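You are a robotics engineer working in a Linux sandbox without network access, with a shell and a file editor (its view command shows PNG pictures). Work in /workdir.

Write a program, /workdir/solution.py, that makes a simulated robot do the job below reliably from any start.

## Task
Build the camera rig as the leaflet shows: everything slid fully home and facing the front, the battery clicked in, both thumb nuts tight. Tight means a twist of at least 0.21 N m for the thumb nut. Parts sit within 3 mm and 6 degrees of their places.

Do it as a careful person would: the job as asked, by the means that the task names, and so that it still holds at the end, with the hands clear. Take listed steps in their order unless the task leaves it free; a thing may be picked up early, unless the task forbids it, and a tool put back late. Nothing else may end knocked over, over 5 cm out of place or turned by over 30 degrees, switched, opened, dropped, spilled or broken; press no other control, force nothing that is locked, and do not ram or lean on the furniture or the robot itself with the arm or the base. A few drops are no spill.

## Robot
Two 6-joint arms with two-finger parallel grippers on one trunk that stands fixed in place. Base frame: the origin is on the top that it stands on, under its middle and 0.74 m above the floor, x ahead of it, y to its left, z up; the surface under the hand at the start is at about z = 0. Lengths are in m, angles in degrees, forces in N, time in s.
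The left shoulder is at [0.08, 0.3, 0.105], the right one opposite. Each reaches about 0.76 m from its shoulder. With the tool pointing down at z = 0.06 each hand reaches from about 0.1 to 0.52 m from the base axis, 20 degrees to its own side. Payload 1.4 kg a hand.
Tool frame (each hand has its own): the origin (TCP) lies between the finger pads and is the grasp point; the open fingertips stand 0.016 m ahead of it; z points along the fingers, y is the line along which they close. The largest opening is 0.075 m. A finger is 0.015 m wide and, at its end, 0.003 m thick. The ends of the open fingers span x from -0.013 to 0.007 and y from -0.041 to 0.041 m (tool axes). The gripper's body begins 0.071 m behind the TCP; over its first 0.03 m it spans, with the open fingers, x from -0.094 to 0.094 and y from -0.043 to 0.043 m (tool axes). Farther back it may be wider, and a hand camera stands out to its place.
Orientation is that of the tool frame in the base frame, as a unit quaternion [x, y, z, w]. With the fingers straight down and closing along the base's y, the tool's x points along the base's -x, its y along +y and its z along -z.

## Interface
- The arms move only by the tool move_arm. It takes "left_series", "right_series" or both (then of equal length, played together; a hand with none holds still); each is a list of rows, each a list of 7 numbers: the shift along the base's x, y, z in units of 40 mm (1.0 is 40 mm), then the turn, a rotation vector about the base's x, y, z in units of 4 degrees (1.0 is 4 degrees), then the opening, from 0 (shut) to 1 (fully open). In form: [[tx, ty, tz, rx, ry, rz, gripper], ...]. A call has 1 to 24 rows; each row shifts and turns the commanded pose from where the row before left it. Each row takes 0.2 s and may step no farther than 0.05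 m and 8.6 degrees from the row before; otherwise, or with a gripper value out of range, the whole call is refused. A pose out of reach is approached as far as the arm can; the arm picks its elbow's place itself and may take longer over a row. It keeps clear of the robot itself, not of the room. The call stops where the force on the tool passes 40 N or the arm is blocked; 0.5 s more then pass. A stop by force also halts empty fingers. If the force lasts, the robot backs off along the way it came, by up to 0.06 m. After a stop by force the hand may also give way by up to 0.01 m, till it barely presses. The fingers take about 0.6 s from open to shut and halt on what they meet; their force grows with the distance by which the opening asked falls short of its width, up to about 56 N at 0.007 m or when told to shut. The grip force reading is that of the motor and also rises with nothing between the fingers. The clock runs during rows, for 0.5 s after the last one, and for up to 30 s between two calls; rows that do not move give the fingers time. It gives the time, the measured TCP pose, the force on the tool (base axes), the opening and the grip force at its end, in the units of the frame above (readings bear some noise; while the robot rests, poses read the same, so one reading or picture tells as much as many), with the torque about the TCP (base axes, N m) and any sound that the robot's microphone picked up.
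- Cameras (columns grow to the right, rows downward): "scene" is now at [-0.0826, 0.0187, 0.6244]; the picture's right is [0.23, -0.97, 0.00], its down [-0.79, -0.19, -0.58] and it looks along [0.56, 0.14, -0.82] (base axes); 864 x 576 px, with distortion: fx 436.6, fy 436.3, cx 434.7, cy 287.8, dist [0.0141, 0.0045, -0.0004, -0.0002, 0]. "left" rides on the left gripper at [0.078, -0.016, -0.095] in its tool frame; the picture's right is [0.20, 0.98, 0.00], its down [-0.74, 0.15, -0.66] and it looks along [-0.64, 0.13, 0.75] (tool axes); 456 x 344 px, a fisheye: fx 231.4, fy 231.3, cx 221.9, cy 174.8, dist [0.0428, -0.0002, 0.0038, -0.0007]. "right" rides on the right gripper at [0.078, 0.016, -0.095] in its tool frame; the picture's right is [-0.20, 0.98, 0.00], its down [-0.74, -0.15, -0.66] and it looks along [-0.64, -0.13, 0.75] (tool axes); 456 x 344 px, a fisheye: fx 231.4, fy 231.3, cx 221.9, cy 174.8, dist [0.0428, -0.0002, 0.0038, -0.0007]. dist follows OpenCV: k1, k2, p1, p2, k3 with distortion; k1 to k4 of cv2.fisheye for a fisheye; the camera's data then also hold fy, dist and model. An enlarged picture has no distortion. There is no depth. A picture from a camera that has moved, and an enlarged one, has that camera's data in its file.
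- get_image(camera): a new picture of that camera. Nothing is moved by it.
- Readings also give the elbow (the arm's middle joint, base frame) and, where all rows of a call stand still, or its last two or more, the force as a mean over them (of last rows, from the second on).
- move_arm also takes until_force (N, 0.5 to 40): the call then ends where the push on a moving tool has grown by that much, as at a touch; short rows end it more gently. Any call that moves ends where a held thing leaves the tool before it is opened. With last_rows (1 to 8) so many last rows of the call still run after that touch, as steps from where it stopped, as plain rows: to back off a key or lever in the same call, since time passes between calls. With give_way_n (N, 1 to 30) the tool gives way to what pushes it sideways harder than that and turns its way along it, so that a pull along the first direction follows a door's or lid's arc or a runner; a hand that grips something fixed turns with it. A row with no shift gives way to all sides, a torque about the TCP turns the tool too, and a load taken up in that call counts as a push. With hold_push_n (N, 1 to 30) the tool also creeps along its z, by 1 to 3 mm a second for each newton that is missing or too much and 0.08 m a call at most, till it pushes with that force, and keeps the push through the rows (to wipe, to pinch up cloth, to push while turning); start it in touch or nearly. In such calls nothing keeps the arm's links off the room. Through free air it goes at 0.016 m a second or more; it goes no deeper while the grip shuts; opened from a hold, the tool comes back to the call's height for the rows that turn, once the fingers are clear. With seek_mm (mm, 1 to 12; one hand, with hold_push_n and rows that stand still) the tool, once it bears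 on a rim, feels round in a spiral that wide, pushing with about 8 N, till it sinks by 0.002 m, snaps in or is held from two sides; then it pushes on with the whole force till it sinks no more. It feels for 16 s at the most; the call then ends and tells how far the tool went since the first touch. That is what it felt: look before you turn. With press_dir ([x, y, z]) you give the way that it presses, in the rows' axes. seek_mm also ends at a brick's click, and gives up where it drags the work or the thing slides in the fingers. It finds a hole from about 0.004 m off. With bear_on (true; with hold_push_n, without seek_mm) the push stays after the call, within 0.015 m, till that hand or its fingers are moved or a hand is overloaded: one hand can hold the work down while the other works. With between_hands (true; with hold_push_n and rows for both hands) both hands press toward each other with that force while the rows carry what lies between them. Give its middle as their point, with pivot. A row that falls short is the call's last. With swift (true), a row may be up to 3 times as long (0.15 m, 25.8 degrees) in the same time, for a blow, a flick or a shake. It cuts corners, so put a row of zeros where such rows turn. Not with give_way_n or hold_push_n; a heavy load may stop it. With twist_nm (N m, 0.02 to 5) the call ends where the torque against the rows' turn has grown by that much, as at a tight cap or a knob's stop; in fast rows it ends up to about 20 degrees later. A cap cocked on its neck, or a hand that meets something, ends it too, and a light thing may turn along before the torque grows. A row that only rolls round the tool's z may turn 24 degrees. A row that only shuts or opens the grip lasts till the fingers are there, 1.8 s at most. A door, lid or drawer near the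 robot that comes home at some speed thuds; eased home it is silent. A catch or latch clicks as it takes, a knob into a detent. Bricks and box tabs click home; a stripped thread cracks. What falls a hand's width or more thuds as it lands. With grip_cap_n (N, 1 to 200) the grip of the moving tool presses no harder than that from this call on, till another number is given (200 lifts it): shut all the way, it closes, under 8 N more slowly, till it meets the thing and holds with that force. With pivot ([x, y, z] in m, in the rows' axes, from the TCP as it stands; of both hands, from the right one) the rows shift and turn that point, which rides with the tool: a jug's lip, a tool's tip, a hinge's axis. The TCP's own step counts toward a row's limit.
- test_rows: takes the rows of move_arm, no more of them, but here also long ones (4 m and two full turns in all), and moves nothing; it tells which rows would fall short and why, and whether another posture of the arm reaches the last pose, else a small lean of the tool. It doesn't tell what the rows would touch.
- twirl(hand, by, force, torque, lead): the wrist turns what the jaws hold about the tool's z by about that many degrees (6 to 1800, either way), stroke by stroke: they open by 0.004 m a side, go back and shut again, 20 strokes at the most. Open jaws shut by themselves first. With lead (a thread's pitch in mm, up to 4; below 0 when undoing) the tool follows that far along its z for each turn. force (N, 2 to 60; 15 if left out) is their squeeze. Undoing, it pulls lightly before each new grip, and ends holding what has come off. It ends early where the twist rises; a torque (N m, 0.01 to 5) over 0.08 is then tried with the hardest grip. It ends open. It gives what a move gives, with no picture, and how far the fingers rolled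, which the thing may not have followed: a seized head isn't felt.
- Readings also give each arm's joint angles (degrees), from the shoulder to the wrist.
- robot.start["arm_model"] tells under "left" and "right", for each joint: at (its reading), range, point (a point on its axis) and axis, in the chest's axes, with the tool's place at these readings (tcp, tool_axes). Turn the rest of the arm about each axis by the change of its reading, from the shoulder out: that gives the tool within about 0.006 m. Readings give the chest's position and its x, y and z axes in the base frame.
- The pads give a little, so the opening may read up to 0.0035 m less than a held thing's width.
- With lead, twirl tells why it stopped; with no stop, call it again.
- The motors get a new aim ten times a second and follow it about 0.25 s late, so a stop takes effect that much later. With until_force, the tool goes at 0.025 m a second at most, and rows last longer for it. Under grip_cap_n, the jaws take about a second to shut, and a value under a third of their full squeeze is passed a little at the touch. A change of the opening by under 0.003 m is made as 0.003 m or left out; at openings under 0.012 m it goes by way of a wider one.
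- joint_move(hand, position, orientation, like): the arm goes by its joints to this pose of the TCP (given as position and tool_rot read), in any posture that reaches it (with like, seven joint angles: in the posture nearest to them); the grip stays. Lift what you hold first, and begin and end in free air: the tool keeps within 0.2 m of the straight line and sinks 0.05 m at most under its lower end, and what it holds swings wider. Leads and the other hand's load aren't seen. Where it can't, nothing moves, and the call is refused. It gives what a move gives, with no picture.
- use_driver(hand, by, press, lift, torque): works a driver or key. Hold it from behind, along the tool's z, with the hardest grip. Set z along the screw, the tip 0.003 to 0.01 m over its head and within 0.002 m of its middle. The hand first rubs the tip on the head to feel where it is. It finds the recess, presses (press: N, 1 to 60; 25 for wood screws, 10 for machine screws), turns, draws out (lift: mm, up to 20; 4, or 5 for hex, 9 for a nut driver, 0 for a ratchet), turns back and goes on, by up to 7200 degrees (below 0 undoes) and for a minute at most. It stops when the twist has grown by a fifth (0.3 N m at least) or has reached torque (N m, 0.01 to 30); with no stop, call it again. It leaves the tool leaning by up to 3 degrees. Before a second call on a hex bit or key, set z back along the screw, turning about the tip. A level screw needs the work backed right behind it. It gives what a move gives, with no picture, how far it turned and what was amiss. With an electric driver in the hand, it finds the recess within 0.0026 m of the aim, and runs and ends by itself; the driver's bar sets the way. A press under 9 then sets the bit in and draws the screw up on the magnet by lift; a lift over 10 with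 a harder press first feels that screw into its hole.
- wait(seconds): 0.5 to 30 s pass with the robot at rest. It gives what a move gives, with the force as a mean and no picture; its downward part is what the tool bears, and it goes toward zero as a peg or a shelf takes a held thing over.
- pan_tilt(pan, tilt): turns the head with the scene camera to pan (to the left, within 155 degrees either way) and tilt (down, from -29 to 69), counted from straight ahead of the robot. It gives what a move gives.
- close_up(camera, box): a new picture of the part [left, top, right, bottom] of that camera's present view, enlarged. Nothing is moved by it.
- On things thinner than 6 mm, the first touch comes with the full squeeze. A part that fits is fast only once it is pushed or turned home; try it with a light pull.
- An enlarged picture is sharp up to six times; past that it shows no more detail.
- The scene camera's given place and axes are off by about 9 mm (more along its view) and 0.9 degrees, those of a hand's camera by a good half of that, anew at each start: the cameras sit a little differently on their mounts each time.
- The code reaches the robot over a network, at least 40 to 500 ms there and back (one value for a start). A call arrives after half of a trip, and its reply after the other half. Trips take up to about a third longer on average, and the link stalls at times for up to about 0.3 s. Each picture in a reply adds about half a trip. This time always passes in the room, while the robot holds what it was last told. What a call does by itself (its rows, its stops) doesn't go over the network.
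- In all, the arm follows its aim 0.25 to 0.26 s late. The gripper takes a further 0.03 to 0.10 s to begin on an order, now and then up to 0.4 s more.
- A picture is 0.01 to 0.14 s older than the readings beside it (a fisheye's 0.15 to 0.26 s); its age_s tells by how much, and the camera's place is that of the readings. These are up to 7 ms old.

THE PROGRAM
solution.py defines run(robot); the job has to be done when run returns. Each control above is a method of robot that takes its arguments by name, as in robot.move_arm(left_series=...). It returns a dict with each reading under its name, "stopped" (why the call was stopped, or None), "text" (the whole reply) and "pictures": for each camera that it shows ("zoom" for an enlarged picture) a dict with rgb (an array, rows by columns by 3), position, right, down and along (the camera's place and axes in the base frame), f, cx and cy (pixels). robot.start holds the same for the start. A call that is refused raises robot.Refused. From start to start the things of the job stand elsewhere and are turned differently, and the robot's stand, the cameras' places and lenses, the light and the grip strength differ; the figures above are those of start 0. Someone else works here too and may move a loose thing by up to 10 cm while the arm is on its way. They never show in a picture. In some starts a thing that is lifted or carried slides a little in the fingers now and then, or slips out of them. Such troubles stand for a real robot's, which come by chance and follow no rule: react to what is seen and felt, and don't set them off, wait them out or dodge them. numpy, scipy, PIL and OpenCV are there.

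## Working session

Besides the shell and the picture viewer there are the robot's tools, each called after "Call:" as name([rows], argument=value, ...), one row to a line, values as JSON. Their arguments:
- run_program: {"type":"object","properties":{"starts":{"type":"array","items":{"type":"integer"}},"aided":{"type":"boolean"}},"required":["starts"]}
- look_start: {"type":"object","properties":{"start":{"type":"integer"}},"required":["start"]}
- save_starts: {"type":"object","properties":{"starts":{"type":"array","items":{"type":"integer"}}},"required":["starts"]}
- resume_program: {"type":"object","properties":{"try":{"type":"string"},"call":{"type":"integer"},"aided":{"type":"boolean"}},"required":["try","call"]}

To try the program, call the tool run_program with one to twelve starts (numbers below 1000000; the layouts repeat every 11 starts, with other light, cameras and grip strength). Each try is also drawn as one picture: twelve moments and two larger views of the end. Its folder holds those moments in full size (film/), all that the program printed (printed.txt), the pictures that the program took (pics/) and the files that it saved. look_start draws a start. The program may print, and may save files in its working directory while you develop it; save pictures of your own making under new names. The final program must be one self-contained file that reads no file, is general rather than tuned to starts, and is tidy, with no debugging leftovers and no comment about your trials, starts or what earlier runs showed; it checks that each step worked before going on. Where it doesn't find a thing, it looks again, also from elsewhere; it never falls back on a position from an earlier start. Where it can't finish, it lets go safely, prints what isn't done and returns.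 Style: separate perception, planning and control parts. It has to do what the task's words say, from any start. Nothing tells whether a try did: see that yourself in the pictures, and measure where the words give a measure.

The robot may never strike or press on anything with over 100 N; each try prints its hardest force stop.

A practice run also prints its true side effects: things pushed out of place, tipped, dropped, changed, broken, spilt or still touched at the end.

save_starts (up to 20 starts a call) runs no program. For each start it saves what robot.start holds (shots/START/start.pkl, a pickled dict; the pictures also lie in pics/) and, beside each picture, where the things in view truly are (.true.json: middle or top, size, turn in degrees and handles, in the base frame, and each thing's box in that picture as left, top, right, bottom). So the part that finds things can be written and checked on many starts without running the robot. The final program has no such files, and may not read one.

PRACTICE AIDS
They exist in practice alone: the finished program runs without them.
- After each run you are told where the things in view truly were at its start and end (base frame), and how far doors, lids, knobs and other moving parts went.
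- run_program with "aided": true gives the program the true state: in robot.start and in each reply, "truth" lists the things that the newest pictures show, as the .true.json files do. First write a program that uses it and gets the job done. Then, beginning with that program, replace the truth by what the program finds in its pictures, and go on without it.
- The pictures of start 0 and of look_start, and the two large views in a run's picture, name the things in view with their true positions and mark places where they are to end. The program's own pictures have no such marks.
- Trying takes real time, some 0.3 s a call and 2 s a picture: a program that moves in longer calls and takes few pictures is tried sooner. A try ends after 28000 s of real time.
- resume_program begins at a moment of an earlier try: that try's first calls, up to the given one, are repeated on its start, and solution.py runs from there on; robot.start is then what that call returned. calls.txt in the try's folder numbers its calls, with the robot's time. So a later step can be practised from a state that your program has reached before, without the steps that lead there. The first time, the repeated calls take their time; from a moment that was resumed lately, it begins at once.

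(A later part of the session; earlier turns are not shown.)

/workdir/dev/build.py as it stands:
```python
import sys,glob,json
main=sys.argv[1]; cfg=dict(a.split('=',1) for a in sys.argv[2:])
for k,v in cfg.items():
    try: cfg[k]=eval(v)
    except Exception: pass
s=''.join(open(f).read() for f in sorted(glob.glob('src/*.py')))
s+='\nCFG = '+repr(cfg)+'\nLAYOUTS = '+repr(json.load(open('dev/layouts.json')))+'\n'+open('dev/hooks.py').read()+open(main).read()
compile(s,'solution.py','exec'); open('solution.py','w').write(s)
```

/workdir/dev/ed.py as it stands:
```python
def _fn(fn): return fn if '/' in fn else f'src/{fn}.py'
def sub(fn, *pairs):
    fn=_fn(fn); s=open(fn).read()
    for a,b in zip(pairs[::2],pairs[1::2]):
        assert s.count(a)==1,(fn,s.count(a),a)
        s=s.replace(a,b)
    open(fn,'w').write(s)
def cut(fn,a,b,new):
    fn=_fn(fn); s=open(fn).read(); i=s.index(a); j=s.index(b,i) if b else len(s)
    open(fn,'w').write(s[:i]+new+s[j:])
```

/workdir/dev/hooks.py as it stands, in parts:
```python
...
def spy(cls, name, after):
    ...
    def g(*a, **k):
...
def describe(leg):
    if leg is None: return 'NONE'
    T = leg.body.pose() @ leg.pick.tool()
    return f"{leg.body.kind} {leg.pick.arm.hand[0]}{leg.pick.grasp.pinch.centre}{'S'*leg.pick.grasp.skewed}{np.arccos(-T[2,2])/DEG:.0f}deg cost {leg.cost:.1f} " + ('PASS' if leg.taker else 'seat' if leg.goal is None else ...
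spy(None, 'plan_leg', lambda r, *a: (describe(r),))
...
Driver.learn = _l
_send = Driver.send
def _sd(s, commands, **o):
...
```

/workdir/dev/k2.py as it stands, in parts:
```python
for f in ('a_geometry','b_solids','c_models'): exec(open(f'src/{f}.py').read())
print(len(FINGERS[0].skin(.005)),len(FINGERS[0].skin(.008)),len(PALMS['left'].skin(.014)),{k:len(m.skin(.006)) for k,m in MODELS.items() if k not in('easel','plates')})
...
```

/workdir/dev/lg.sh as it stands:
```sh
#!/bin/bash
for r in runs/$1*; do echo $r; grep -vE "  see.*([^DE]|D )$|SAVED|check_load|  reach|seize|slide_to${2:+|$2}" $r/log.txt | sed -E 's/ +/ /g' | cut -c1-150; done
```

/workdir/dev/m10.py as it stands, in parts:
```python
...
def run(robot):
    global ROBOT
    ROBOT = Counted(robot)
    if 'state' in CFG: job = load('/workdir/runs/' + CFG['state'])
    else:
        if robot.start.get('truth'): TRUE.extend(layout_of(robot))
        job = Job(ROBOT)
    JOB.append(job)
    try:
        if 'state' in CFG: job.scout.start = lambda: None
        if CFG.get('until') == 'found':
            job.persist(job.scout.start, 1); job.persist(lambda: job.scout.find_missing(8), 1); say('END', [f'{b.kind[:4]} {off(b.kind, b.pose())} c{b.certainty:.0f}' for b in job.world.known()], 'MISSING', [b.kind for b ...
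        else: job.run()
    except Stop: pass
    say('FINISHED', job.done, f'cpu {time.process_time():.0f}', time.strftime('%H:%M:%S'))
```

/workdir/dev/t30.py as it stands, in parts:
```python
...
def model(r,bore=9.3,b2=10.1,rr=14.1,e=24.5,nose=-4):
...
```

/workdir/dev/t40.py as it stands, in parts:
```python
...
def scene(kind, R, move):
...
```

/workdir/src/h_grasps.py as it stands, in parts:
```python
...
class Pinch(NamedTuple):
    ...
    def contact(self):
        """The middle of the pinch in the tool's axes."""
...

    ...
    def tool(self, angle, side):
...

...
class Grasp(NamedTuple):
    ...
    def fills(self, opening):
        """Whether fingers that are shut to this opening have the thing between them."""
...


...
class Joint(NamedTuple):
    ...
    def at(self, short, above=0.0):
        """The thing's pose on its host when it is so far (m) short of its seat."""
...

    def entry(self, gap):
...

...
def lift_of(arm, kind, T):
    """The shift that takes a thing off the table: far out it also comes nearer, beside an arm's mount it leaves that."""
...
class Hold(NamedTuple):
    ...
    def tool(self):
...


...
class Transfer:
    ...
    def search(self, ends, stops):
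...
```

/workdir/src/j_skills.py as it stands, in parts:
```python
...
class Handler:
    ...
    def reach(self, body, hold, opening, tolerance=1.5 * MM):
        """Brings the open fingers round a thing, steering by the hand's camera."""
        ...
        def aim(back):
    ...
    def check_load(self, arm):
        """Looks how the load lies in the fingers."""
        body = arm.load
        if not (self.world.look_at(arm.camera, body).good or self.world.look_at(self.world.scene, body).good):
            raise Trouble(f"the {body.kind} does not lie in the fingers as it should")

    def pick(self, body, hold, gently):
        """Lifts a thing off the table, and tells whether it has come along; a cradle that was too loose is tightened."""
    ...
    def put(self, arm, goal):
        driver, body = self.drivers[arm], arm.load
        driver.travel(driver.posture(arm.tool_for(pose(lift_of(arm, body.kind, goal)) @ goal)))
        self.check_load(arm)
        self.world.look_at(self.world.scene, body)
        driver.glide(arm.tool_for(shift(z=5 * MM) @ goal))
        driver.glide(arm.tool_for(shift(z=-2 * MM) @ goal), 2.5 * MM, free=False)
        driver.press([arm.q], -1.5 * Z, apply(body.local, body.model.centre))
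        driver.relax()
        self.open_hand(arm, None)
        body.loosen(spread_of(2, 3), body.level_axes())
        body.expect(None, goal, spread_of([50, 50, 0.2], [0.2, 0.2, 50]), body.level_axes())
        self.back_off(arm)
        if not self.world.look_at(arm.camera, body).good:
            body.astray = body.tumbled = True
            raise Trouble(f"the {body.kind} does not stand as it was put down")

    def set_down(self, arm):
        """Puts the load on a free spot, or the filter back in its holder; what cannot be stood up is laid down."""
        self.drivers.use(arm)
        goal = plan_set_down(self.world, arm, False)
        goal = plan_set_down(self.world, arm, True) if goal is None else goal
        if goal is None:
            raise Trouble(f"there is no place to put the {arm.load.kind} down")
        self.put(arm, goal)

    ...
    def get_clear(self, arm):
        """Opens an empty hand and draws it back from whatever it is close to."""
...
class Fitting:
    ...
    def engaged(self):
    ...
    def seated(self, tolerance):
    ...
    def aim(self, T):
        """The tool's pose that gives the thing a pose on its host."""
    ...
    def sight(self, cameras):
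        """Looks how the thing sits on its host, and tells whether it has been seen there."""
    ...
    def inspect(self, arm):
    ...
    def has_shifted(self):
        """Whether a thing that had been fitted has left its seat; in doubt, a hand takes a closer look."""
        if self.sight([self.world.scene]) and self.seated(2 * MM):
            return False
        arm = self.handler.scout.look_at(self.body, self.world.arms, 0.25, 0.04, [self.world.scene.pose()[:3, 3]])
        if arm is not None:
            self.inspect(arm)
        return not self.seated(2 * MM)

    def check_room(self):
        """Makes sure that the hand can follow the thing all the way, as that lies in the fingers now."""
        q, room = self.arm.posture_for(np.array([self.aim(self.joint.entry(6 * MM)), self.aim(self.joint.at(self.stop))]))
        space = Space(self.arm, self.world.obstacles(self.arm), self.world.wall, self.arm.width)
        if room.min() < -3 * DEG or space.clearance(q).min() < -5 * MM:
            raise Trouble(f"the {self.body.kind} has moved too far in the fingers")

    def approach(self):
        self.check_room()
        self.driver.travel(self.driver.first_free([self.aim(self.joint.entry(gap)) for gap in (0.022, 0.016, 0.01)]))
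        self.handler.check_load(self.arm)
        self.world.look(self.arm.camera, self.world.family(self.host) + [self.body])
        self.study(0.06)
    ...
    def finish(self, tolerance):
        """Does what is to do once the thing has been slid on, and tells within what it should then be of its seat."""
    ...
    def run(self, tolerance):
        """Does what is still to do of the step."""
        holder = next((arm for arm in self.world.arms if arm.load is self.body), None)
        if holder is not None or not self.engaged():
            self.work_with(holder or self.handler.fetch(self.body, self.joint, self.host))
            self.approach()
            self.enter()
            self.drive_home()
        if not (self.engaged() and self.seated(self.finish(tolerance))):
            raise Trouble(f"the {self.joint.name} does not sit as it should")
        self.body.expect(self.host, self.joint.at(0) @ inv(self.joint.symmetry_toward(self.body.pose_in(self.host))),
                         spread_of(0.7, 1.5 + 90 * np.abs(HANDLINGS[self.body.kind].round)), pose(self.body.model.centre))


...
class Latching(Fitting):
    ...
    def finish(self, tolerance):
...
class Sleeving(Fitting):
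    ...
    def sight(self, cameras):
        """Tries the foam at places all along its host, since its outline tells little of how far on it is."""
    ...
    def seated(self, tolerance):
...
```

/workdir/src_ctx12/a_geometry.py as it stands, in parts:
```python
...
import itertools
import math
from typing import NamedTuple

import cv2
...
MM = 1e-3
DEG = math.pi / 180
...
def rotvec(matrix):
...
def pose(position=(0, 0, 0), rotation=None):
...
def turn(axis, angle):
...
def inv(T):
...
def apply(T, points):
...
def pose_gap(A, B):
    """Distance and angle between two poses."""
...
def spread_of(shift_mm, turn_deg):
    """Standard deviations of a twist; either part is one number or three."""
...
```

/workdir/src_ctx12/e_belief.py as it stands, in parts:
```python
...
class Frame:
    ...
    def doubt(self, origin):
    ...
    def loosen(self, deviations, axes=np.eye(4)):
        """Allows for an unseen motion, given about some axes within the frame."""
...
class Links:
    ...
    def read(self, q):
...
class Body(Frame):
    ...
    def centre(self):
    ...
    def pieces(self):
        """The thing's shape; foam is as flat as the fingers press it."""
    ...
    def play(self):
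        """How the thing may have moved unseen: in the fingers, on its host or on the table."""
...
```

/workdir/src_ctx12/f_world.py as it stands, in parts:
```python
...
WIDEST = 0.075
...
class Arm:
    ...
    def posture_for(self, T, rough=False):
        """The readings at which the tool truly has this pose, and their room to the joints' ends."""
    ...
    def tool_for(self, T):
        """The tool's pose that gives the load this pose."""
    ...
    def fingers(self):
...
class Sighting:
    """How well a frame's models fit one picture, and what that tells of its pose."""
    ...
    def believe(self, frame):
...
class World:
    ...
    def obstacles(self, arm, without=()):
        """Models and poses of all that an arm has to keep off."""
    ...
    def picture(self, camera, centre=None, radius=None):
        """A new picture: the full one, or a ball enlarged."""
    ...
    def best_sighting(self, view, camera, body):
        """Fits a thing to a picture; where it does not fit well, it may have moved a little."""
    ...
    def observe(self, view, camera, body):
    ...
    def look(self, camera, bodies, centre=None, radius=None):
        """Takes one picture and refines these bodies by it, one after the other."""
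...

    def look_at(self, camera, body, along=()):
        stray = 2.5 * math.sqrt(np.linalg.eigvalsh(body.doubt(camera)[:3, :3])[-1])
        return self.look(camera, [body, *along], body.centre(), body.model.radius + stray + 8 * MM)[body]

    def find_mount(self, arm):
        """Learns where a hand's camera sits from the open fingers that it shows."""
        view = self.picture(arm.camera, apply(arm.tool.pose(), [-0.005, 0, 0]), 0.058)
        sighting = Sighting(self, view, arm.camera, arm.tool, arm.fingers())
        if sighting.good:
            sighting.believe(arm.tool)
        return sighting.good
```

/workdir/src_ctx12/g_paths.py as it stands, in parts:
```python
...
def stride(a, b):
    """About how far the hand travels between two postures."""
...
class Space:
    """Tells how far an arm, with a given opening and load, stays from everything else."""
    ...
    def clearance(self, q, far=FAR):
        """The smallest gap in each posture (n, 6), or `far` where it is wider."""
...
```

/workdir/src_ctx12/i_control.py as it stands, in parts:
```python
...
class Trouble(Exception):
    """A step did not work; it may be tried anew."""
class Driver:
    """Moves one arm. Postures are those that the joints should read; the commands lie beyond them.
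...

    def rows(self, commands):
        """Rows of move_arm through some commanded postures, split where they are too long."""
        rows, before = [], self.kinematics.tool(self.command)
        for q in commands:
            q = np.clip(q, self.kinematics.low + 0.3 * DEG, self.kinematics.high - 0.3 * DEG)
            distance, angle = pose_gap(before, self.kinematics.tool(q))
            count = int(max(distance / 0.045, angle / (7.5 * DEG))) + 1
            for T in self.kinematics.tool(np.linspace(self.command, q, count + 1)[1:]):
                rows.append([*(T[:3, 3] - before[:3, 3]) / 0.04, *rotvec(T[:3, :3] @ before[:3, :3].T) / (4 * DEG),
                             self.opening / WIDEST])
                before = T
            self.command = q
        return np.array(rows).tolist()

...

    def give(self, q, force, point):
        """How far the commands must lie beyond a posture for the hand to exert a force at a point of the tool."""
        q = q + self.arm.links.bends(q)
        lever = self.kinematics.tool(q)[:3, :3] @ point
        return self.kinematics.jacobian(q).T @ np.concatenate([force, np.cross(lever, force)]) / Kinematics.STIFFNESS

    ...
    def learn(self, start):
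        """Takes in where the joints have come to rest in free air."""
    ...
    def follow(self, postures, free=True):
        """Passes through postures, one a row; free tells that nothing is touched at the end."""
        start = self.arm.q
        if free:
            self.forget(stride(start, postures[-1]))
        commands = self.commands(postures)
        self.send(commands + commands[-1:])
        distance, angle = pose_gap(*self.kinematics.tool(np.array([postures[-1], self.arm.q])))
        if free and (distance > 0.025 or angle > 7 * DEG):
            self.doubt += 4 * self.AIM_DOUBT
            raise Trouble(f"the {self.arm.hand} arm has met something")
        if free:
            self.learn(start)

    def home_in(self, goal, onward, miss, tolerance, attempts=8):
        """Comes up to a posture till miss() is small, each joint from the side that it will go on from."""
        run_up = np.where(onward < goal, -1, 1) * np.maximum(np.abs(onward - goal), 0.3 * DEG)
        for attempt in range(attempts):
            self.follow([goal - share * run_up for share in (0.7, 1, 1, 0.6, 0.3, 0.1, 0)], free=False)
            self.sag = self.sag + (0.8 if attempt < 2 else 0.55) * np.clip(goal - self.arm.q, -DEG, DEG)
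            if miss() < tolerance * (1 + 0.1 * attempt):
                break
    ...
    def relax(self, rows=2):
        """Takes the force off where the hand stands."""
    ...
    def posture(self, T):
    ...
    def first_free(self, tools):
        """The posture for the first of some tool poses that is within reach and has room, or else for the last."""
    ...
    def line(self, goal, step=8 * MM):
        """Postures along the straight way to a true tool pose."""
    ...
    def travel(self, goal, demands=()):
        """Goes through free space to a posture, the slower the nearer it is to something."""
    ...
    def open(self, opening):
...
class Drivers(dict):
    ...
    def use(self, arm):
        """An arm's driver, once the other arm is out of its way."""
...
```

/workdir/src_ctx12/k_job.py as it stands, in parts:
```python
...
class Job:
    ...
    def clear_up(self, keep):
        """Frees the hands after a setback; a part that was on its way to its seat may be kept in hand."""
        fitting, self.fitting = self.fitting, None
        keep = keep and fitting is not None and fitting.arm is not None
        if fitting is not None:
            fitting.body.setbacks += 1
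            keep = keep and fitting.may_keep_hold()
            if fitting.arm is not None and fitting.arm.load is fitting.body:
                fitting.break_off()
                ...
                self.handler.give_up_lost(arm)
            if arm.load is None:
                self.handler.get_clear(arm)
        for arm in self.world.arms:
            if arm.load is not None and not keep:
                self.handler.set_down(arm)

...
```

```bash
cd /workdir; cat src/d_wsearch.py; cd runs; awk '$1>=100 && $1<=160' 073_start122/log.txt | grep -v "see .* \(stand\|holder\|filter\|grip\|bar\|nut\|light\|micro\|wind\|hood\|battery\)" | cut -c1-150 | head -40; for k in camera battery hood grip bar nut light microphone filter windshield; do echo -n "$k "; cat 073_*/log.txt 0[4-6]*/log.txt | grep -B1 "  check_load" | grep "see [lr] $k" | awk '{print $5}' | sort -n | awk '{a[NR]=$1} END{print NR, a[1],a[int(NR*.03)+1],a[int(NR*.1)+1],a[int(NR*.5)+1],a[NR]}'; done
```

```text
# =====================================================================================
# Perception: searching a picture for things that rest on the table
# =====================================================================================

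SLANTS = 8
TABLE_LOG = np.log(np.array(TABLE_COLOUR) + DARK_FLOOR)
TABLE_GRID = np.array([(x, y, 0) for x in np.arange(-0.1, 0.9, 0.01) for y in np.arange(-0.9, 0.9, 0.01)])


def paint_class(paint):
    """0 for a coloured paint, 1 for a dark one and 2 for a light grey, from its log colour against the table's."""
    return 0 if np.linalg.norm(paint - paint.mean()) > 0.3 else 1 if paint.mean() < -0.45 else 2


def paint_match(colours, paint):
    """How well log colours suit a paint (0 to 1); both are taken against the lit table."""
    level = colours.mean(-1)
    hue = colours - level[..., None]
    strength = np.linalg.norm(hue, axis=-1)
    if paint_class(paint) == 0:
        cosine = hue @ unit(paint - paint.mean()).astype(np.float32) / (strength + 1e-6)
        return np.clip((strength - 0.13) / 0.17, 0, 1) * np.exp((cosine - 1) / (11 * DEG) ** 2)
    grey = 1 / (1 + (strength / 0.25) ** 4)
    return grey * np.clip((-0.3 - level) / 0.3, 0, 1) if paint_class(paint) == 1 else grey


def edge_maps(colours):
    """For each slant, how clearly an edge runs across it (0 to 1)."""
    across, down = [cv2.Sobel(colours, -1, *order, scale=1 / 8) for order in ((1, 0), (0, 1))]
    xx, yy, xy = (across * across).mean(-1), (down * down).mean(-1), (across * down).mean(-1)
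    power = xx + yy + 1e-9
    clear = power / (power + 0.035 ** 2) * (power > 0.3 * cv2.dilate(power, np.ones((3, 3))))
    return [clear * ((c * c * xx + s * s * yy + 2 * c * s * xy) / power) ** 4
            for c, s in ((math.cos(a), math.sin(a)) for a in np.arange(SLANTS) * math.pi / SLANTS)]


def table_white(view, camera):
    """The log colour of the lit table in a picture."""
    local = apply(inv(camera), TABLE_GRID)
    pixels = view.project(local)
    shown = np.flatnonzero(view.shows(pixels) & (local[:, 2] > 0.02))
    if len(shown) < 8:
        return TABLE_LOG
    shown = shown[np.argsort(np.linalg.norm(TABLE_GRID[shown] - 0.3 * X, axis=1))[:len(shown) // 2]]
    colours = view.sample(pixels[shown][None])[0]
    return np.median(colours[colours.mean(1) >= np.percentile(colours.mean(1), 60)], axis=0)


class Guess(NamedTuple):
    score: float
    pose: np.ndarray


class Pattern:
    """How a model that rests on the table in one way looks from all round.

    A picture is cut into rings round the point under its camera. Within a ring a thing looks the same at any bearing,
    so its edges and paints are looked up for all bearings at once.
    """

    RING = 0.09

    def __init__(self, model, resting, sweep):
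        self.model, self.cell = model, max(2 * MM, model.radius / 28)
        self.poses = [turn(Z, yaw * DEG) @ resting for yaw in range(0, sweep, 10)]
        self.paints = np.unique(np.log(np.vstack([model.colours, TABLE_COLOUR]) + DARK_FLOOR), axis=0) - TABLE_LOG
        self._marks = {}

    def marks(self, T, eye):
        """Groups of points, each with the number of the map in which it should show."""
        middle = apply(T, self.model.centre)
        along, size = unit(middle - eye), 2.3 * self.model.radius / np.linalg.norm(middle - eye)
        view = View(dict(rgb=np.zeros((200, 200, 3), np.uint8), position=eye, right=Y, down=np.cross(along, Y),
                         along=along, f=170 / size, cx=100, cy=100), None)
        edges = Edges(view, view.given, [self.model], [T], [0], 2.0, 50)
        slants = np.rint(np.arctan2(-edges.normals[:, 1], edges.normals[:, 0]) * SLANTS / math.pi).astype(int) % SLANTS
        outline = view.project(apply(inv(view.given) @ T, self.model.corners))
        spans = np.linspace(outline.min(0) - 12, outline.max(0) + 12, 32).T
        flat = (np.stack(np.meshgrid(*spans), -1).reshape(-1, 2) - view.centre) / view.f
        rays = unit(np.column_stack([flat, np.ones(len(flat))])) @ view.given[:3, :3].T
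        t, _, colours, _ = trace([self.model], [T], eye, rays)
        seen = np.isfinite(colours).all(1)
        paints = np.abs(colours[seen, None] - TABLE_LOG - self.paints).sum(2).argmin(1)
        points, classes = eye + t[seen, None] * rays[seen], np.array([paint_class(paint) for paint in self.paints])[paints]
        members = [np.random.default_rng(0).permutation(np.flatnonzero(classes == i))[:24] for i in range(3)]
        return [(edges.points, slants)] + [(points[chosen], SLANTS + paints[chosen]) for chosen in members if len(chosen) > 4]

    def offsets(self, number, reach, height):
        """Bearings and depressions of the marks of one pose, against those of its foot, and their maps."""
        eye, depression = np.array([-reach, 0, height]), math.atan2(height, reach)
        key = number, round(depression / (8 * DEG)), height > 0.5
        if key not in self._marks:
            self._marks[key] = self.marks(self.poses[number], eye)
        for points, maps in self._marks[key]:
            x, y, z = (points - eye).T
            yield np.arctan2(y, x), np.arctan2(-z, np.hypot(x, y)) - depression, maps

    def search_ring(self, view, camera, white, reach, allowed):
        eye = camera[:3, 3]
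        distance, depression = math.hypot(reach, eye[2]), math.atan2(eye[2], reach)
        bearing_step, row_step = self.cell / reach, self.cell / distance
        heading = math.atan2(*(camera[:2, 2] - camera[:2, 1])[::-1])
        bearings = heading + np.arange(-math.pi, math.pi, bearing_step)
        feet = eye * [1, 1, 0] + reach * np.column_stack([np.cos(bearings), np.sin(bearings), 0 * bearings])
        local = apply(inv(camera), feet)
        wanted = np.flatnonzero(view.shows(view.project(local)) & (local[:, 2] > 0.02) & allowed(feet, self.RING * reach / 2))
        if not len(wanted):
            return []
        groups = [[(np.rint(across / bearing_step).astype(int), np.rint(down / row_step).astype(int), maps)
                   for across, down, maps in self.offsets(number, reach, eye[2])] for number in range(len(self.poses))]
        left, top = [min(group[i].min(initial=0) for marks in groups for group in marks) for i in (0, 1)]
        right, bottom = [max(group[i].max(initial=0) for marks in groups for group in marks) for i in (0, 1)]
        half = int(self.RING / 4 * math.sin(2 * depression) / row_step) + 1
        columns = bearings[wanted[0]] + np.arange(left, np.ptp(wanted) + right + 1) * bearing_step
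        rows = depression + np.arange(top - half, bottom + half + 1)[:, None] * row_step
        rays = np.stack(np.broadcast_arrays(np.cos(rows) * np.cos(columns), np.cos(rows) * np.sin(columns), -np.sin(rows)), -1)
        pixels = view.project(rays @ camera[:3, :3])
        colours = view.sample(pixels, int(np.clip(math.log2(row_step * view.f) + 0.4, 0, 3))) - white.astype(np.float32)
        shown = view.shows(pixels)
        maps = [found * shown for found in edge_maps(colours)] + [paint_match(colours, paint) * shown for paint in self.paints]
        maps = np.array([cv2.dilate((250 * found).astype(np.uint8), np.ones((3, 3))) for found in maps])
        windows = np.lib.stride_tricks.sliding_window_view(maps, (2 * half + 1, np.ptp(wanted) + 1), axis=(1, 2))
        scores = np.ones((len(groups),) + windows.shape[3:], np.float32)
        for score, marks in zip(scores, groups):
            for i, (across, down, numbers) in enumerate(marks):
                share = windows[numbers, down - top, across - left].sum(0, dtype=np.uint16) / np.float32(250 * len(numbers) + 1)
                score *= 0.1 + 0.9 * share if i else share
        scores = ndimage.uniform_filter(scores, (1, 3, 3), mode="nearest")
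        peaks = np.argwhere((scores > 0.12) & (scores == ndimage.maximum_filter(scores, (3, 5, 5), mode=("wrap", "nearest", "nearest"))))
        found = []
        for number, row, column in peaks[np.argsort(-scores[tuple(peaks.T)])[:60]]:
            out = shift(x=eye[2] / math.tan(rows[row - top, 0]))
            found.append(Guess(scores[number, row, column], flat_pose(*eye[:2], columns[column - left]) @ out @ self.poses[number]))
        return found

    def search(self, view, camera, allowed):
        """Guesses where a picture shows the thing. allowed(points, slack) tells where on the table it may be."""
        height, white = camera[2, 3], table_white(view, camera)
        reaches = np.exp(np.arange(math.log(max(0.17 * height, 1.3 * self.model.radius)), math.log(min(1.2, 2.6 * height)), self.RING))
        return [guess for reach in reaches for guess in self.search_ring(view, camera, white, reach, allowed)]
100   bear_out windshield ok
100   plan_leg camera l(-38, 16, 60)10deg cost 5.4 put [ 0.15 -0.1 ]
102      see l camera 1.03 1279mm [-1.7 0.6 2.0 0.0 0.3 0.1] 
102   overlook True
104      see l camera 1.22 910mm [-0.6 0.9 0.8 0.1 0.0 0.2] 
106      see l camera 1.17 879mm [-0.1 0.1 0.1 0.0 0.1 0.1] 
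109   reach [-0.7 -0.6 1.7 0.2 0.1 -0.0]
110   seize 39.7/40 60.2
112      see l camera 1.11 886mm [-0.8 -0.1 0.2 -0.3 0.6 0.3] 
112   check_load [-0.8 0.0 2.0 -0.3 -0.4 0.2]
115      see l camera 1.13 866mm [-1.7 -0.1 -1.3 0.0 1.1 -0.3] 
115   check_load [-1.0 -0.0 1.7 -0.3 -1.0 0.1]
118      see s camera 1.01 630mm [1.4 0.9 -1.0 0.0 0.4 0.1] 
125      see l camera 1.21 920mm [0.2 0.6 1.5 0.2 0.5 0.4] 
125   plan_leg camera r(0, -15, 39.5)50deg cost 0.9 seat
131      see r camera 1.11 1159mm [-0.9 1.6 0.2 0.8 0.1 0.3] 
131   overlook True
133      see r camera 1.13 1067mm [-0.3 -1.0 1.0 -0.2 0.1 -0.1] 
135      see r camera 1.10 712mm [-0.2 0.2 0.5 -0.3 0.0 0.0] 
136   reach [-0.8 -0.7 -0.8 0.2 -0.4 0.1]
137   seize 42.9/44.2 59.7
139      see r camera 1.28 575mm [0.0 0.4 0.3 0.1 -0.3 0.1] 
139   check_load [0.4 -0.0 -0.2 -0.1 -0.2 0.3]
142      see r camera 0.46 589mm [0.0 0.5 0.6 0.1 -0.8 0.0]  BAD
143      see s camera 0.68 89mm [-0.2 -0.7 -0.5 -0.0 -0.1 -0.0] 
143   check_load [0.3 -0.0 -0.1 -0.1 -0.2 0.3]
144      see r camera 0.49 591mm [0.2 0.4 0.2 0.1 -0.5 -0.2]  BAD
145      see r camera 0.48 483mm [0.0 0.3 0.6 0.0 -0.6 -0.1]  BAD
146      see s camera 0.65 99mm [-0.1 0.1 0.0 0.2 -0.1 0.2] 
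147 TROUBLE the right arm has met something
147 ===== camera cpu 49 13:22:58
149 TROUBLE the right arm has met something
149 ===== camera cpu 49 13:23:00
152 TROUBLE the right arm has met something
152 ===== camera cpu 49 13:23:07
153 TROUBLE the right arm has met something
153 ===== camera cpu 49 13:23:08
154 TROUBLE the right arm has met something
154 ===== camera cpu 49 13:23:09
155 TROUBLE the right arm has met something
camera 30 0.90 0.90 1.05 1.18 1.28
battery 29 0.77 0.77 0.88 1.13 1.23
hood 24 1.00 1.00 1.02 1.21 1.35
grip 41 0.73 0.86 0.94 1.05 1.21
bar 20 0.82 0.82 0.89 0.99 1.16
nut 32 0.91 0.91 1.05 1.13 1.25
light 24 0.98 0.98 0.99 1.08 1.26
microphone 20 0.92 0.92 0.95 1.04 1.22
filter 12 0.96 0.96 1.06 1.12 1.23
windshield 201 0.54 0.71 0.82 0.95 1.24
```

```bash
cd /workdir; cat > /tmp/e1.py <<'E'
exec(open('dev/ed.py').read())
sub('a_geometry','import math\n','import math\nimport re\n')
cut('i_control','    def rows(self, commands):','    def give(self','''    def waypoints(self, commands):
        """Commanded postures, with more between those that are too far apart for one row."""
        found = [self.command]
        for q in np.clip(commands, self.kinematics.low + 0.3 * DEG, self.kinematics.high - 0.3 * DEG):
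            distance, angle = pose_gap(*self.kinematics.tool(np.array([found[-1], q])))
            found += list(np.linspace(found[-1], q, int(max(distance / 0.045, angle / (7.5 * DEG))) + 2)[1:])
        return found[1:]

    def rows(self, commands):
        tools = self.kinematics.tool(np.array([self.command, *commands]))
        return np.array([[*(T[:3, 3] - before[:3, 3]) / 0.04, *rotvec(T[:3, :3] @ before[:3, :3].T) / (4 * DEG),
                          self.opening / WIDEST] for before, T in zip(tools, tools[1:])]).tolist()

    def has_lost_load(self, look):
        """Fingers that are shut feel whether their load is there; where they only cradle it, that takes a look."""
        load = self.arm.load
        if load is None or not load.grasp.fills(self.arm.width):
            return load is not None
        return look and self.opening > 0 and not self.world.look_at(self.arm.camera, load).good

    def send(self, commands, **options):
        """Plays commanded postures. It goes on after a stop for a lost load if the load is still there."""
        hand = self.arm.hand
        while commands:
            commands = self.waypoints(commands)
            played, commands = commands[:self.ROWS], commands[self.ROWS:]
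            reply = self.robot.move_arm(**{hand + "_series": self.rows(played)}, **options)
            self.world.read(reply)
            self.command, stop = played[-1], reply["stopped"] or ""
            self.force, self.moment = np.array(reply[hand + "_contact_force"]), np.array(reply[hand + "_ft_torque"])
            self.heard += "".join(line for line in reply["text"].split("\\n") if line.startswith("heard"))
            alarm = re.search(r"row (\\d+).*left the tool", stop)
            if stop or "out of reach" in reply["text"]:
                self.command = self.arm.q.copy()
                self.doubt += 2 * self.AIM_DOUBT
                if alarm:
                    commands = played[int(alarm[1]):] + commands
                elif stop or commands:
                    self.lean = np.zeros(6)
                    raise Trouble(f"the {hand} arm was stopped: {stop or 'out of reach'}")
            if self.has_lost_load(bool(alarm)):
                raise Trouble(f"the {self.arm.load.kind} has slipped")

''')
sub('i_control','''            self.doubt += 4 * self.AIM_DOUBT
            raise Trouble(f"the {self.arm.hand} arm has met something")
        if free:
            self.learn(start)
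''','''            self.doubt += 4 * self.AIM_DOUBT
            self.retreat(np.array([start, *postures]))
            raise Trouble(f"the {self.arm.hand} arm has met something")
        if free:
            self.learn(start)

    def retreat(self, way):
        """Takes the force off and goes back a little along a way on which the arm was held up."""
        way = way[stride(way, self.arm.q).argmin()::-1]
        self.relax()
        self.follow(list(way[:1 + np.cumprod(stride(way, way[0]) < 0.04).sum()]), free=False)
''')
sub('f_world','''    def find_mount(self, arm):''','''    def look_at_load(self, arm):
        """Looks how a load lies in the fingers, and tells whether it was seen. It may have swung round between the pads."""
        def evidence(angle):
            body.local = pads @ turn(Y, angle * DEG) @ inv(pads) @ local
            sightings = [Sighting(self, view, camera, body, body.pieces(), 2 * body.play()) for camera, view in views]
            return sum(sighting.evidence for sighting in sightings if sighting.shown) + 4 * (angle == 0)

        body, local, pads = arm.load, arm.load.local, pose(arm.load.grasp.pinch.contact())
        view = self.picture_of(arm.camera, body)
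        sighting = self.best_sighting(view, arm.camera, body)
        if sighting.good and sighting.score > 1.0:
            sighting.believe(body)
            return True
        middle = apply(arm.tool.pose(), pads[:3, 3])
        radius = np.linalg.norm(body.centre() - middle) + body.model.radius + 0.015
        views = [(camera, self.picture(camera, middle, radius)) for camera in (arm.camera, self.scene)]
        angle = max(range(-100, 101, 20), key=evidence)
        if evidence(angle) < 2:
            body.local = local
            return False
        if angle:
            body.loosen(spread_of([4, 0.3, 4], [1, 10, 1]), inv(body.local) @ pads)
        return any([self.observe(view, camera, body).good for camera, view in views])

    def find_mount(self, arm):''',
'''    def look_at(self, camera, body, along=()):
        stray = 2.5 * math.sqrt(np.linalg.eigvalsh(body.doubt(camera)[:3, :3])[-1])
        return self.look(camera, [body, *along], body.centre(), body.model.radius + stray + 8 * MM)[body]
''','''    def picture_of(self, camera, body):
        stray = 2.5 * math.sqrt(np.linalg.eigvalsh(body.doubt(camera)[:3, :3])[-1])
        return self.picture(camera, body.centre(), body.model.radius + stray + 8 * MM)

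    def look_at(self, camera, body):
        return self.observe(self.picture_of(camera, body), camera, body)
''')
sub('j_skills','''        """Looks how the load lies in the fingers."""
        body = arm.load
        if not (self.world.look_at(arm.camera, body).good or self.world.look_at(self.world.scene, body).good):
            raise Trouble(f"the {body.kind} does not lie in the fingers as it should")
''','''        if not self.world.look_at_load(arm):
            raise Trouble(f"the {arm.load.kind} is not to be seen in the fingers")

    def check_room(self, arm, poses):
        """Makes sure that a hand can bring its load to some poses, as that lies in the fingers now."""
        q, room = arm.posture_for(arm.tool_for(np.array(poses)))
        space = Space(arm, self.world.obstacles(arm), self.world.wall, arm.width)
        if room.min() < -3 * DEG or space.clearance(q).min() < -4 * MM:
            raise Trouble(f"the {arm.load.kind} has moved too far in the fingers")
''',
'''        driver.travel(driver.posture(arm.tool_for(pose(lift_of(arm, body.kind, goal)) @ goal)))
        self.check_load(arm)
        self.world.look_at(self.world.scene, body)
''','''        above = pose(lift_of(arm, body.kind, goal)) @ goal
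        self.check_room(arm, [above, goal])
        driver.travel(driver.posture(arm.tool_for(above)))
        self.check_load(arm)
        self.world.look_at(self.world.scene, body)
        self.check_room(arm, [above, goal])
        if pose_gap(body.pose(), above)[1] > 10 * DEG:
            driver.travel(driver.posture(arm.tool_for(above)))
''',
'''        self.drivers.use(arm)
        goal = plan_set_down''','''        self.drivers.use(arm)
        self.world.look_at_load(arm)
        goal = plan_set_down''',
'''        self.world.look_at(self.world.scene, body)
        self.reach(body, taker''','''        self.world.look_at(self.world.scene, body)
        if pose_gap(inv(body.local), body.grasp.tool)[1] > 12 * DEG:
            raise Trouble(f"the {body.kind} has moved too far in the fingers")
        self.reach(body, taker''',
'''            if leg is None:
                raise''','''            if leg is None:
                body.found_from = self.world.scene.pose()[:3, 3]
                raise''',
'''        """Makes sure that the hand can follow the thing all the way, as that lies in the fingers now."""
        q, room = self.arm.posture_for(np.array([self.aim(self.joint.entry(6 * MM)), self.aim(self.joint.at(self.stop))]))
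        space = Space(self.arm, self.world.obstacles(self.arm), self.world.wall, self.arm.width)
        if room.min() < -3 * DEG or space.clearance(q).min() < -5 * MM:
            raise Trouble(f"the {self.body.kind} has moved too far in the fingers")

    def approach(self):
        self.check_room()
        self.driver.travel(self.driver.first_free([self.aim(self.joint.entry(gap)) for gap in (0.022, 0.016, 0.01)]))
        self.handler.check_load(self.arm)
        self.world.look(''','''        self.handler.check_room(self.arm, self.host.pose() @ np.array([self.joint.entry(6 * MM), self.joint.at(self.stop)]))

    def approach(self):
        """Brings the thing before its host; anew if it has swung round in the fingers on the way."""
        for _ in range(2):
            local = self.body.local
            self.check_room()
            self.driver.travel(self.driver.first_free([self.aim(self.joint.entry(gap)) for gap in (0.022, 0.016, 0.01)]))
            self.handler.check_load(self.arm)
            if pose_gap(local, self.body.local)[1] < 8 * DEG:
                break
        self.world.look(''',
'''        """Whether a thing that had been fitted has left its seat; in doubt, a hand takes a closer look."""
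        if self.sight([self.world.scene]) and self.seated(2 * MM):
            return False
        arm = self.handler.scout.look_at(self.body, self.world.arms, 0.25, 0.04, [self.world.scene.pose()[:3, 3]])
        if arm is not None:
            self.inspect(arm)
        return not self.seated(2 * MM)
''','''        """Whether a thing that had been fitted has left its seat; in doubt, a hand takes a closer look."""
        if not (self.sight([self.world.scene]) and self.seated(2 * MM)):
            self.look_closer()
        return not self.seated(2 * MM)

    def look_closer(self):
        arm = self.handler.scout.look_at(self.body, self.world.arms, 0.25, 0.04, [self.world.scene.pose()[:3, 3]])
        if arm is not None:
            self.inspect(arm)
''',
'''        if not (self.engaged() and self.seated(self.finish(tolerance))):
            raise''','''        if not (self.engaged() and self.seated(self.finish(tolerance))):
            self.look_closer()
            raise''')
sub('k_job','''            if arm.load is None:
                self.handler.get_clear(arm)
''','''            if arm.load is None:
                self.handler.get_clear(arm)
            elif keep:
                self.world.look_at_load(arm)
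''')
sub('dev/hooks.py','''_send = Driver.send''','''spy(Driver, 'has_lost_load', lambda r, s, look: ('ALARM', r, f'w {s.arm.width/MM:.1f}') if look else None)
spy(World, 'look_at_load', lambda r, s, a: None if r else ('NOT SEEN',))
_send = Driver.send''')
E
python3 /tmp/e1.py; grep -n "look_at(.*,.*,.*)" src/*.py | grep -v "self.look_at\|scout.look_at\|def "; python3 dev/build.py dev/m10.py; cat runs/073_start122/calls.txt | sed -n 125,128p | cut -c1-100; grep SAVED runs/073_start12[235]/log.txt runs/073_start131/log.txt runs/073_start12[148]/log.txt | cut -c10- | awk '{printf "%s %s%s; ", $1,$3,$4}'
```

```text
src/j_skills.py:91:        if gently and not (self.world.look_at(arm.camera, body).good and body.pose()[2, 3] > lying[2, 3] + lift[2] / 2):
125 211.2 s close_up
126 217.1 s move_arm
127 222.5 s move_arm
128 223.9 s move_arm
start122/log.txt:90 start; start123/log.txt:62 start; start123/log.txt:117 camera; start125/log.txt:87 start; start125/log.txt:152 camera; start125/log.txt:211 click211; start125/log.txt:230 battery; start125/log.txt:301 hood; start125/log.txt:338 leftgrip; start125/log.txt:376 rightgrip; start125/log.txt:435 topbar; start125/log.txt:480 tighten480; start125/log.txt:620 leftnut; start125/log.txt:658 tighten658; start125/log.txt:786 rightnut; start125/log.txt:819 light; start131/log.txt:69 start; start131/log.txt:146 camera; start131/log.txt:198 click198; start131/log.txt:218 battery; start131/log.txt:265 hood; start131/log.txt:301 leftgrip; start131/log.txt:342 rightgrip; start131/log.txt:395 topbar; start131/log.txt:438 tighten438; start131/log.txt:562 leftnut; start131/log.txt:607 tighten607; start131/log.txt:740 rightnut; start131/log.txt:800 light; start131/log.txt:879 microphone; start131/log.txt:919 filter; start121/log.txt:67 start; start121/log.txt:129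 camera; start121/log.txt:165 click165; start121/log.txt:178 battery; start121/log.txt:226 hood; start121/log.txt:284 leftgrip; start121/log.txt:522 rightgrip; start121/log.txt:591 topbar; start121/log.txt:665 tighten665; start121/log.txt:848 leftnut; start121/log.txt:887 tighten887; start121/log.txt:1007 rightnut; start121/log.txt:1067 light; start121/log.txt:1122 microphone; start121/log.txt:1156 filter; start124/log.txt:87 start; start124/log.txt:135 camera; start124/log.txt:169 click169; start124/log.txt:183 battery; start124/log.txt:241 hood; start128/log.txt:59 start; start128/log.txt:142 camera; 
```

```bash
cd /workdir; sed -i "s/^    JOB.append(job)/    JOB.append(job)\n    if 'depth' in CFG: job.handler.cradle_depth = CFG['depth'] * MM/" dev/m10.py; python3 dev/build.py dev/m10.py state=046_start104/state_filter.pkl depth=2.4 setbacks=4
```

```text
(no output)
```

Call:
resume_program(try="046_start104", call=832, aided=true)

```text
start 104: the program ran to its end; ended at 1714 s after 72 calls; force stops 0; side effects: none; picture: runs/074_start104/film.png
truly, at the start (base frame, m): rig stand middle [0.427, 0.301, 0.082], turned -89.0 degrees; compact camera middle [0.453, 0.545, 0.035], turned -3.0 degrees; lens hood middle [0.278, 0.607, 0.025], turned -20.0 degrees; wooden grip middle [0.416, 0.763, 0.048], turned 52.0 degrees; wooden grip middle [0.181, 0.18, 0.048], turned 27.0 degrees; top bar middle [0.202, 0.373, 0.009], turned -82.0 degrees; camera light middle [0.465, 0.039, 0.03], turned 14.0 degrees; colour filter middle [0.382, 0.075, 0.034], turned -85.0 degrees; shotgun microphone middle [0.317, 0.048, 0.024], turned 13.0 degrees; foam windshield middle [0.483, -0.107, 0.015], turned 158.0 degrees; camera battery middle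 [0.356, 0.533, 0.008], turned 6.0 degrees; thumb nut middle [0.411, 0.463, 0.008], turned -126.0 degrees; thumb nut middle [0.292, 0.268, 0.008], turned 46.0 degrees; filter holder middle [0.382, 0.075, 0.011], turned -85.0 degrees
truly, at the end (base frame, m): rig stand middle [0.427, 0.301, 0.082], turned -89.0 degrees; compact camera middle [0.415, 0.301, 0.075], turned -89.0 degrees; lens hood middle [0.379, 0.301, 0.079], turned -89.0 degrees; wooden grip middle [0.434, 0.197, 0.087], turned -73.0 degrees; wooden grip middle [0.431, 0.407, 0.087], turned 17.0 degrees; top bar middle [0.421, 0.302, 0.144], turned -89.0 degrees; camera light middle [0.43, 0.348, 0.177], turned -89.0 degrees; colour filter middle [0.423, 0.348, 0.195], turned -89.0 degrees; shotgun microphone middle [0.426, 0.257, 0.171], turned -90.0 degrees; foam windshield middle [0.398, 0.257, 0.18], turned -90.0 degrees; camera battery middle [0.433, 0.274, 0.104], turned 91.0 degrees; thumb nut middle [0.431, 0.407, 0.154], turned -24.0 degrees; thumb nut middle [0.434, 0.197, 0.154], turned -89.0 degrees
The rig is built.
```

```bash
cd /workdir; dev/lg.sh 074 | head -70
```

```text
runs/074_start104
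832 ===== windshield cpu 0 14:37:01
832 plan_leg windshield r(0, -2, 15.5)5deg cost 5.7 seat
837 overlook True
848 has_lost_load ALARM False w 26.8
857 close_to 28.6 -> 28.1
870 see s windshield 0.96 131mm [-0.6 -3.3 -0.0 0.1 0.1 0.9] WIDE
870 study [[0.1, -62.9, 0.7]] [0. 0. 0.]
873 study [[-0.3, -48.2, 0.9]] [0. 0. 0.]
873 approach [[-0.3, -48.2, 0.9]] doubt [0.5 0.4 0.4 0.4 1.1 0.6]
874 home_in 0.39
876 study [[-0.3, -44.6, -0.1]] [0. 0. 0.]
877 move_in [[-0.6, -29.0, -0.5]] [ 3. -4. -0.] w 28.5
881 sight windshield True short 28.5 beside 0.7 turn 0.2 askew 0.8
887 sight windshield True short 0.7 beside 1.3 turn 0.9 askew 1.8
891 sight windshield True short 1.4 beside 0.7 turn 1.2 askew 0.6
895 sight camera True short -0.4 beside 0.5 turn 0.4
896 sight hood True short -0.1 beside 1.9 turn 0.4
897 sight light True short 0.4 beside 0.3 turn 1.0
898 sight microphone True short 0.8 beside 0.2 turn 0.9
899 sight filter True short -0.4 beside 0.9 turn 1.4
900 sight windshield True short 2.2 beside 1.3 turn 2.5 askew 1.6
901 go_to_lookout 38 left [0.33 0.35 0.26]
903 sight windshield True short 0.9 beside 0.5 turn 0.4 askew 0.9
904 FINISHED ['camera', 'battery', 'hood', 'left grip', 'right grip', 'top bar', 'left nut', 'right nut', 'light', 'microphone', 'filter', 'windshield
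```

```bash
cd /workdir; python3 dev/build.py dev/m10.py state=046_start104/state_filter.pkl depth=4.2 setbacks=2
```

```text
(no output)
```

Call:
resume_program(try="046_start104", call=832, aided=true)

```text
start 104: the program ran to its end; ended at 1670 s after 47 calls; force stops 0; side effects: vr muff is still touched; picture: runs/075_start104/film.png
truly, at the start (base frame, m): rig stand middle [0.427, 0.301, 0.082], turned -89.0 degrees; compact camera middle [0.453, 0.545, 0.035], turned -3.0 degrees; lens hood middle [0.278, 0.607, 0.025], turned -20.0 degrees; wooden grip middle [0.416, 0.763, 0.048], turned 52.0 degrees; wooden grip middle [0.181, 0.18, 0.048], turned 27.0 degrees; top bar middle [0.202, 0.373, 0.009], turned -82.0 degrees; camera light middle [0.465, 0.039, 0.03], turned 14.0 degrees; colour filter middle [0.382, 0.075, 0.034], turned -85.0 degrees; shotgun microphone middle [0.317, 0.048, 0.024], turned 13.0 degrees; foam windshield middle [0.483, -0.107, 0.015], turned 158.0 degrees; camera battery middle [0.356, 0.533, 0.008], turned 6.0 degrees; thumb nut middle [0.411, 0.463, 0.008], turned -126.0 degrees; thumb nut middle [0.292, 0.268, 0.008], turned 46.0 degrees; filter holder middle [0.382, 0.075, 0.011], turned -85.0 degrees
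truly, at the end (base frame, m): rig stand middle [0.427, 0.301, 0.082], turned -89.0 degrees; compact camera middle [0.415, 0.301, 0.075], turned -89.0 degrees; lens hood middle [0.379, 0.301, 0.079], turned -89.0 degrees; wooden grip middle [0.434, 0.197, 0.087], turned -73.0 degrees; wooden grip middle [0.431, 0.407, 0.087], turned 17.0 degrees; top bar middle [0.421, 0.302, 0.144], turned -89.0 degrees; camera light middle [0.43, 0.348, 0.177], turned -89.0 degrees; colour filter middle [0.423, 0.348, 0.195], turned -89.0 degrees; shotgun microphone middle [0.426, 0.257, 0.171], turned -90.0 degrees; foam windshield middle [0.346, 0.254, 0.175], turned -94.0 degrees; camera battery middle [0.433, 0.274, 0.104], turned 91.0 degrees; thumb nut middle [0.431, 0.407, 0.154], turned -24.0 degrees; thumb nut middle [0.434, 0.197, 0.154], turned -89.0 degrees; filter holder middle [0.38, 0.077, 0.011], turned -85.0 degrees; rig leaflet middle [0.664, 0.3, 0.273], turned -90.0 degrees
Setback: the windshield does not go on.
Setback: there is no place to put the windshield down.
Setback: there is no place to put the windshield down.
```

```bash
cd /workdir; dev/lg.sh 075 "study|sight [^w]" | head -50;  python3 dev/build.py dev/m10.py state=046_start105/state_filter.pkl depth=3.2 setbacks=3
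```

```text
runs/075_start104
832 ===== windshield cpu 0 14:40:13
832 plan_leg windshield r(0, -2, 15.5)5deg cost 5.7 seat
837 overlook True
846 has_lost_load ALARM False w 26.6
846 close_to 26.8 -> 26.6
855 has_lost_load ALARM False w 26.6
857 has_lost_load ALARM False w 26.6
865 approach [[-1.5, -48.3, 1.2]] doubt [0.5 0.3 0.4 0.3 1.0 0.4]
869 home_in 0.22
873 has_lost_load ALARM False w 26.4
873 move_in [[-3.6, -38.0, 1.0]] [-1. 1. -1.] w 26.4
876 TROUBLE the windshield does not go on
876 ===== windshield cpu 7 14:41:31
878 see r windshield 1.04 304mm [0.5 -0.3 0.1 0.6 -0.2 -3.5] WIDE
878 TROUBLE there is no place to put the windshield down
878 ===== windshield cpu 7 14:41:33
879 TROUBLE there is no place to put the windshield down
879 ===== windshield cpu 8 14:41:35
879 FINISHED ['camera', 'battery', 'hood', 'left grip', 'right grip', 'top bar', 'left nut', 'right nut', 'light', 'microphone', 'filter'] cpu 8 14:41
```

Call:
resume_program(try="046_start105", call=835, aided=true)

```text
start 105: the program ran to its end; ended at 2570 s after 428 calls; force stops 0; side effects: vr muff is still touched; picture: runs/076_start105/film.png
truly, at the start (base frame, m): rig stand middle [0.407, 0.159, 0.082], turned -135.0 degrees; compact camera middle [0.553, 0.317, 0.035], turned -166.0 degrees; lens hood middle [0.528, 0.456, 0.025], turned 108.0 degrees; wooden grip middle [0.693, 0.392, 0.048], turned 50.0 degrees; wooden grip middle [0.16, -0.058, 0.048], turned 81.0 degrees; top bar middle [0.268, 0.426, 0.009], turned -127.0 degrees; camera light middle [0.09, -0.102, 0.03], turned -56.0 degrees; colour filter middle [0.243, 0.019, 0.034], turned -123.0 degrees; shotgun microphone middle [0.264, -0.097, 0.024], turned -170.0 degrees; foam windshield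 middle [0.105, 0.153, 0.015], turned -17.0 degrees; camera battery middle [0.422, 0.411, 0.008], turned 123.0 degrees; thumb nut middle [0.343, 0.273, 0.008], turned -114.0 degrees; thumb nut middle [0.245, 0.145, 0.008], turned -112.0 degrees; filter holder middle [0.243, 0.019, 0.011], turned -123.0 degrees; rig leaflet middle [0.575, -0.01, 0.273], turned -135.0 degrees
truly, at the end (base frame, m): rig stand middle [0.406, 0.16, 0.082], turned -135.0 degrees; compact camera middle [0.398, 0.169, 0.075], turned -135.0 degrees; lens hood middle [0.372, 0.194, 0.079], turned -135.0 degrees; wooden grip middle [0.484, 0.231, 0.087], turned -23.0 degrees; wooden grip middle [0.335, 0.083, 0.087], turned 93.0 degrees; top bar middle [0.401, 0.165, 0.144], turned -135.0 degrees; camera light middle [0.44, 0.19, 0.177], turned -134.0 degrees; colour filter middle [0.435, 0.195, 0.195], turned -134.0 degrees; shotgun microphone middle [0.373, 0.13, 0.171], turned -135.0 degrees; foam windshield middle [0.316, 0.186, 0.187], turned 83.0 degrees; camera battery middle [0.39, 0.137, 0.104], turned 45.0 degrees; thumb nut middle [0.484, 0.231, 0.154], turned -94.0 degrees; thumb nut middle [0.335, 0.082, 0.154], turned 128.0 degrees; filter holder middle [0.244, 0.018, 0.011], turned -123.0 degrees; rig leaflet middle [0.575, -0.01, 0.273], turned -135.0 degrees
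Setback: the windshield does not go on.
Setback: the windshield does not come into a fitting grasp.
Setback: the windshield does not go on.
Setback: the windshield does not go on.
```

```bash
cd /workdir; dev/lg.sh 076 "study|sight [^w]" | head -50
```

```text
runs/076_start105
835 ===== windshield cpu 1 14:42:35
835 plan_leg windshield l(0, -2, 15.5)10deg cost 5.5 put [ 0.15 -0.07]
838 overlook True
861 plan_leg windshield r(0, -2, 15.5)15deg cost 2.7 seat
867 overlook True
875 has_lost_load ALARM False w 25.7
881 has_lost_load ALARM False w 27.3
883 close_to 27.8 -> 27.7
895 see s stand 0.91 176mm [-0.2 -1.0 0.0 -0.0 0.0 -0.4] WIDE
898 approach [[-1.3, -49.8, 0.2]] doubt [0.6 0.3 0.4 0.4 1.4 0.4]
901 home_in 0.53
909 home_in 0.22
912 move_in [[-0.9, -36.9, 1.5]] [-2. -3. -1.] w 27.7
915 TROUBLE the windshield does not go on
915 ===== windshield cpu 18 14:45:30
917 see r windshield 0.88 260mm [1.8 -0.1 -0.1 0.4 -0.0 6.5] WIDE
919 see r windshield 1.00 314mm [0.7 -1.7 -0.1 -0.1 0.0 -2.4] WIDE
933 plan_leg windshield r(0, -2, 15.5)15deg cost 3.0 seat
935 overlook True
950 has_lost_load ALARM False w 26.5
953 close_to 28.0 -> 28.1
955 has_lost_load ALARM False w 28.1
960 plan_leg windshield r(0, -2, 15.5)15deg cost 3.0 seat
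962 overlook True
969 has_lost_load ALARM False w 27.3
971 close_to 27.6 -> 27.7
976 plan_leg windshield r(0, -2, 15.5)15deg cost 2.8 seat
978 overlook True
986 close_to 27.2 -> 27.3
991 plan_leg windshield r(0, -2, 15.5)14deg cost 2.8 seat
993 overlook True
1002 close_to 26.8 -> 26.9
1007 plan_leg windshield r(0, -2, 15.5)14deg cost 2.8 seat
1009 overlook True
1016 close_to 26.4 -> 26.5
1021 plan_leg windshield r(0, -2, 15.5)14deg cost 2.7 seat
1023 overlook True
1030 close_to 26.0 -> 26.1
1035 plan_leg windshield r(0, -2, 15.5)14deg cost 2.7 seat
1037 overlook True
1044 close_to 25.6 -> 25.7
1049 plan_leg windshield r(0, -2, 15.5)14deg cost 2.8 seat
1051 overlook True
1060 close_to 25.2 -> 25.4
1065 plan_leg windshield r(0, -2, 15.5)14deg cost 3.1 seat
1067 overlook True
1075 close_to 24.8 -> 25.0
1080 plan_leg windshield r(0, -2, 15.5)14deg cost 3.1 seat
1082 overlook True
```

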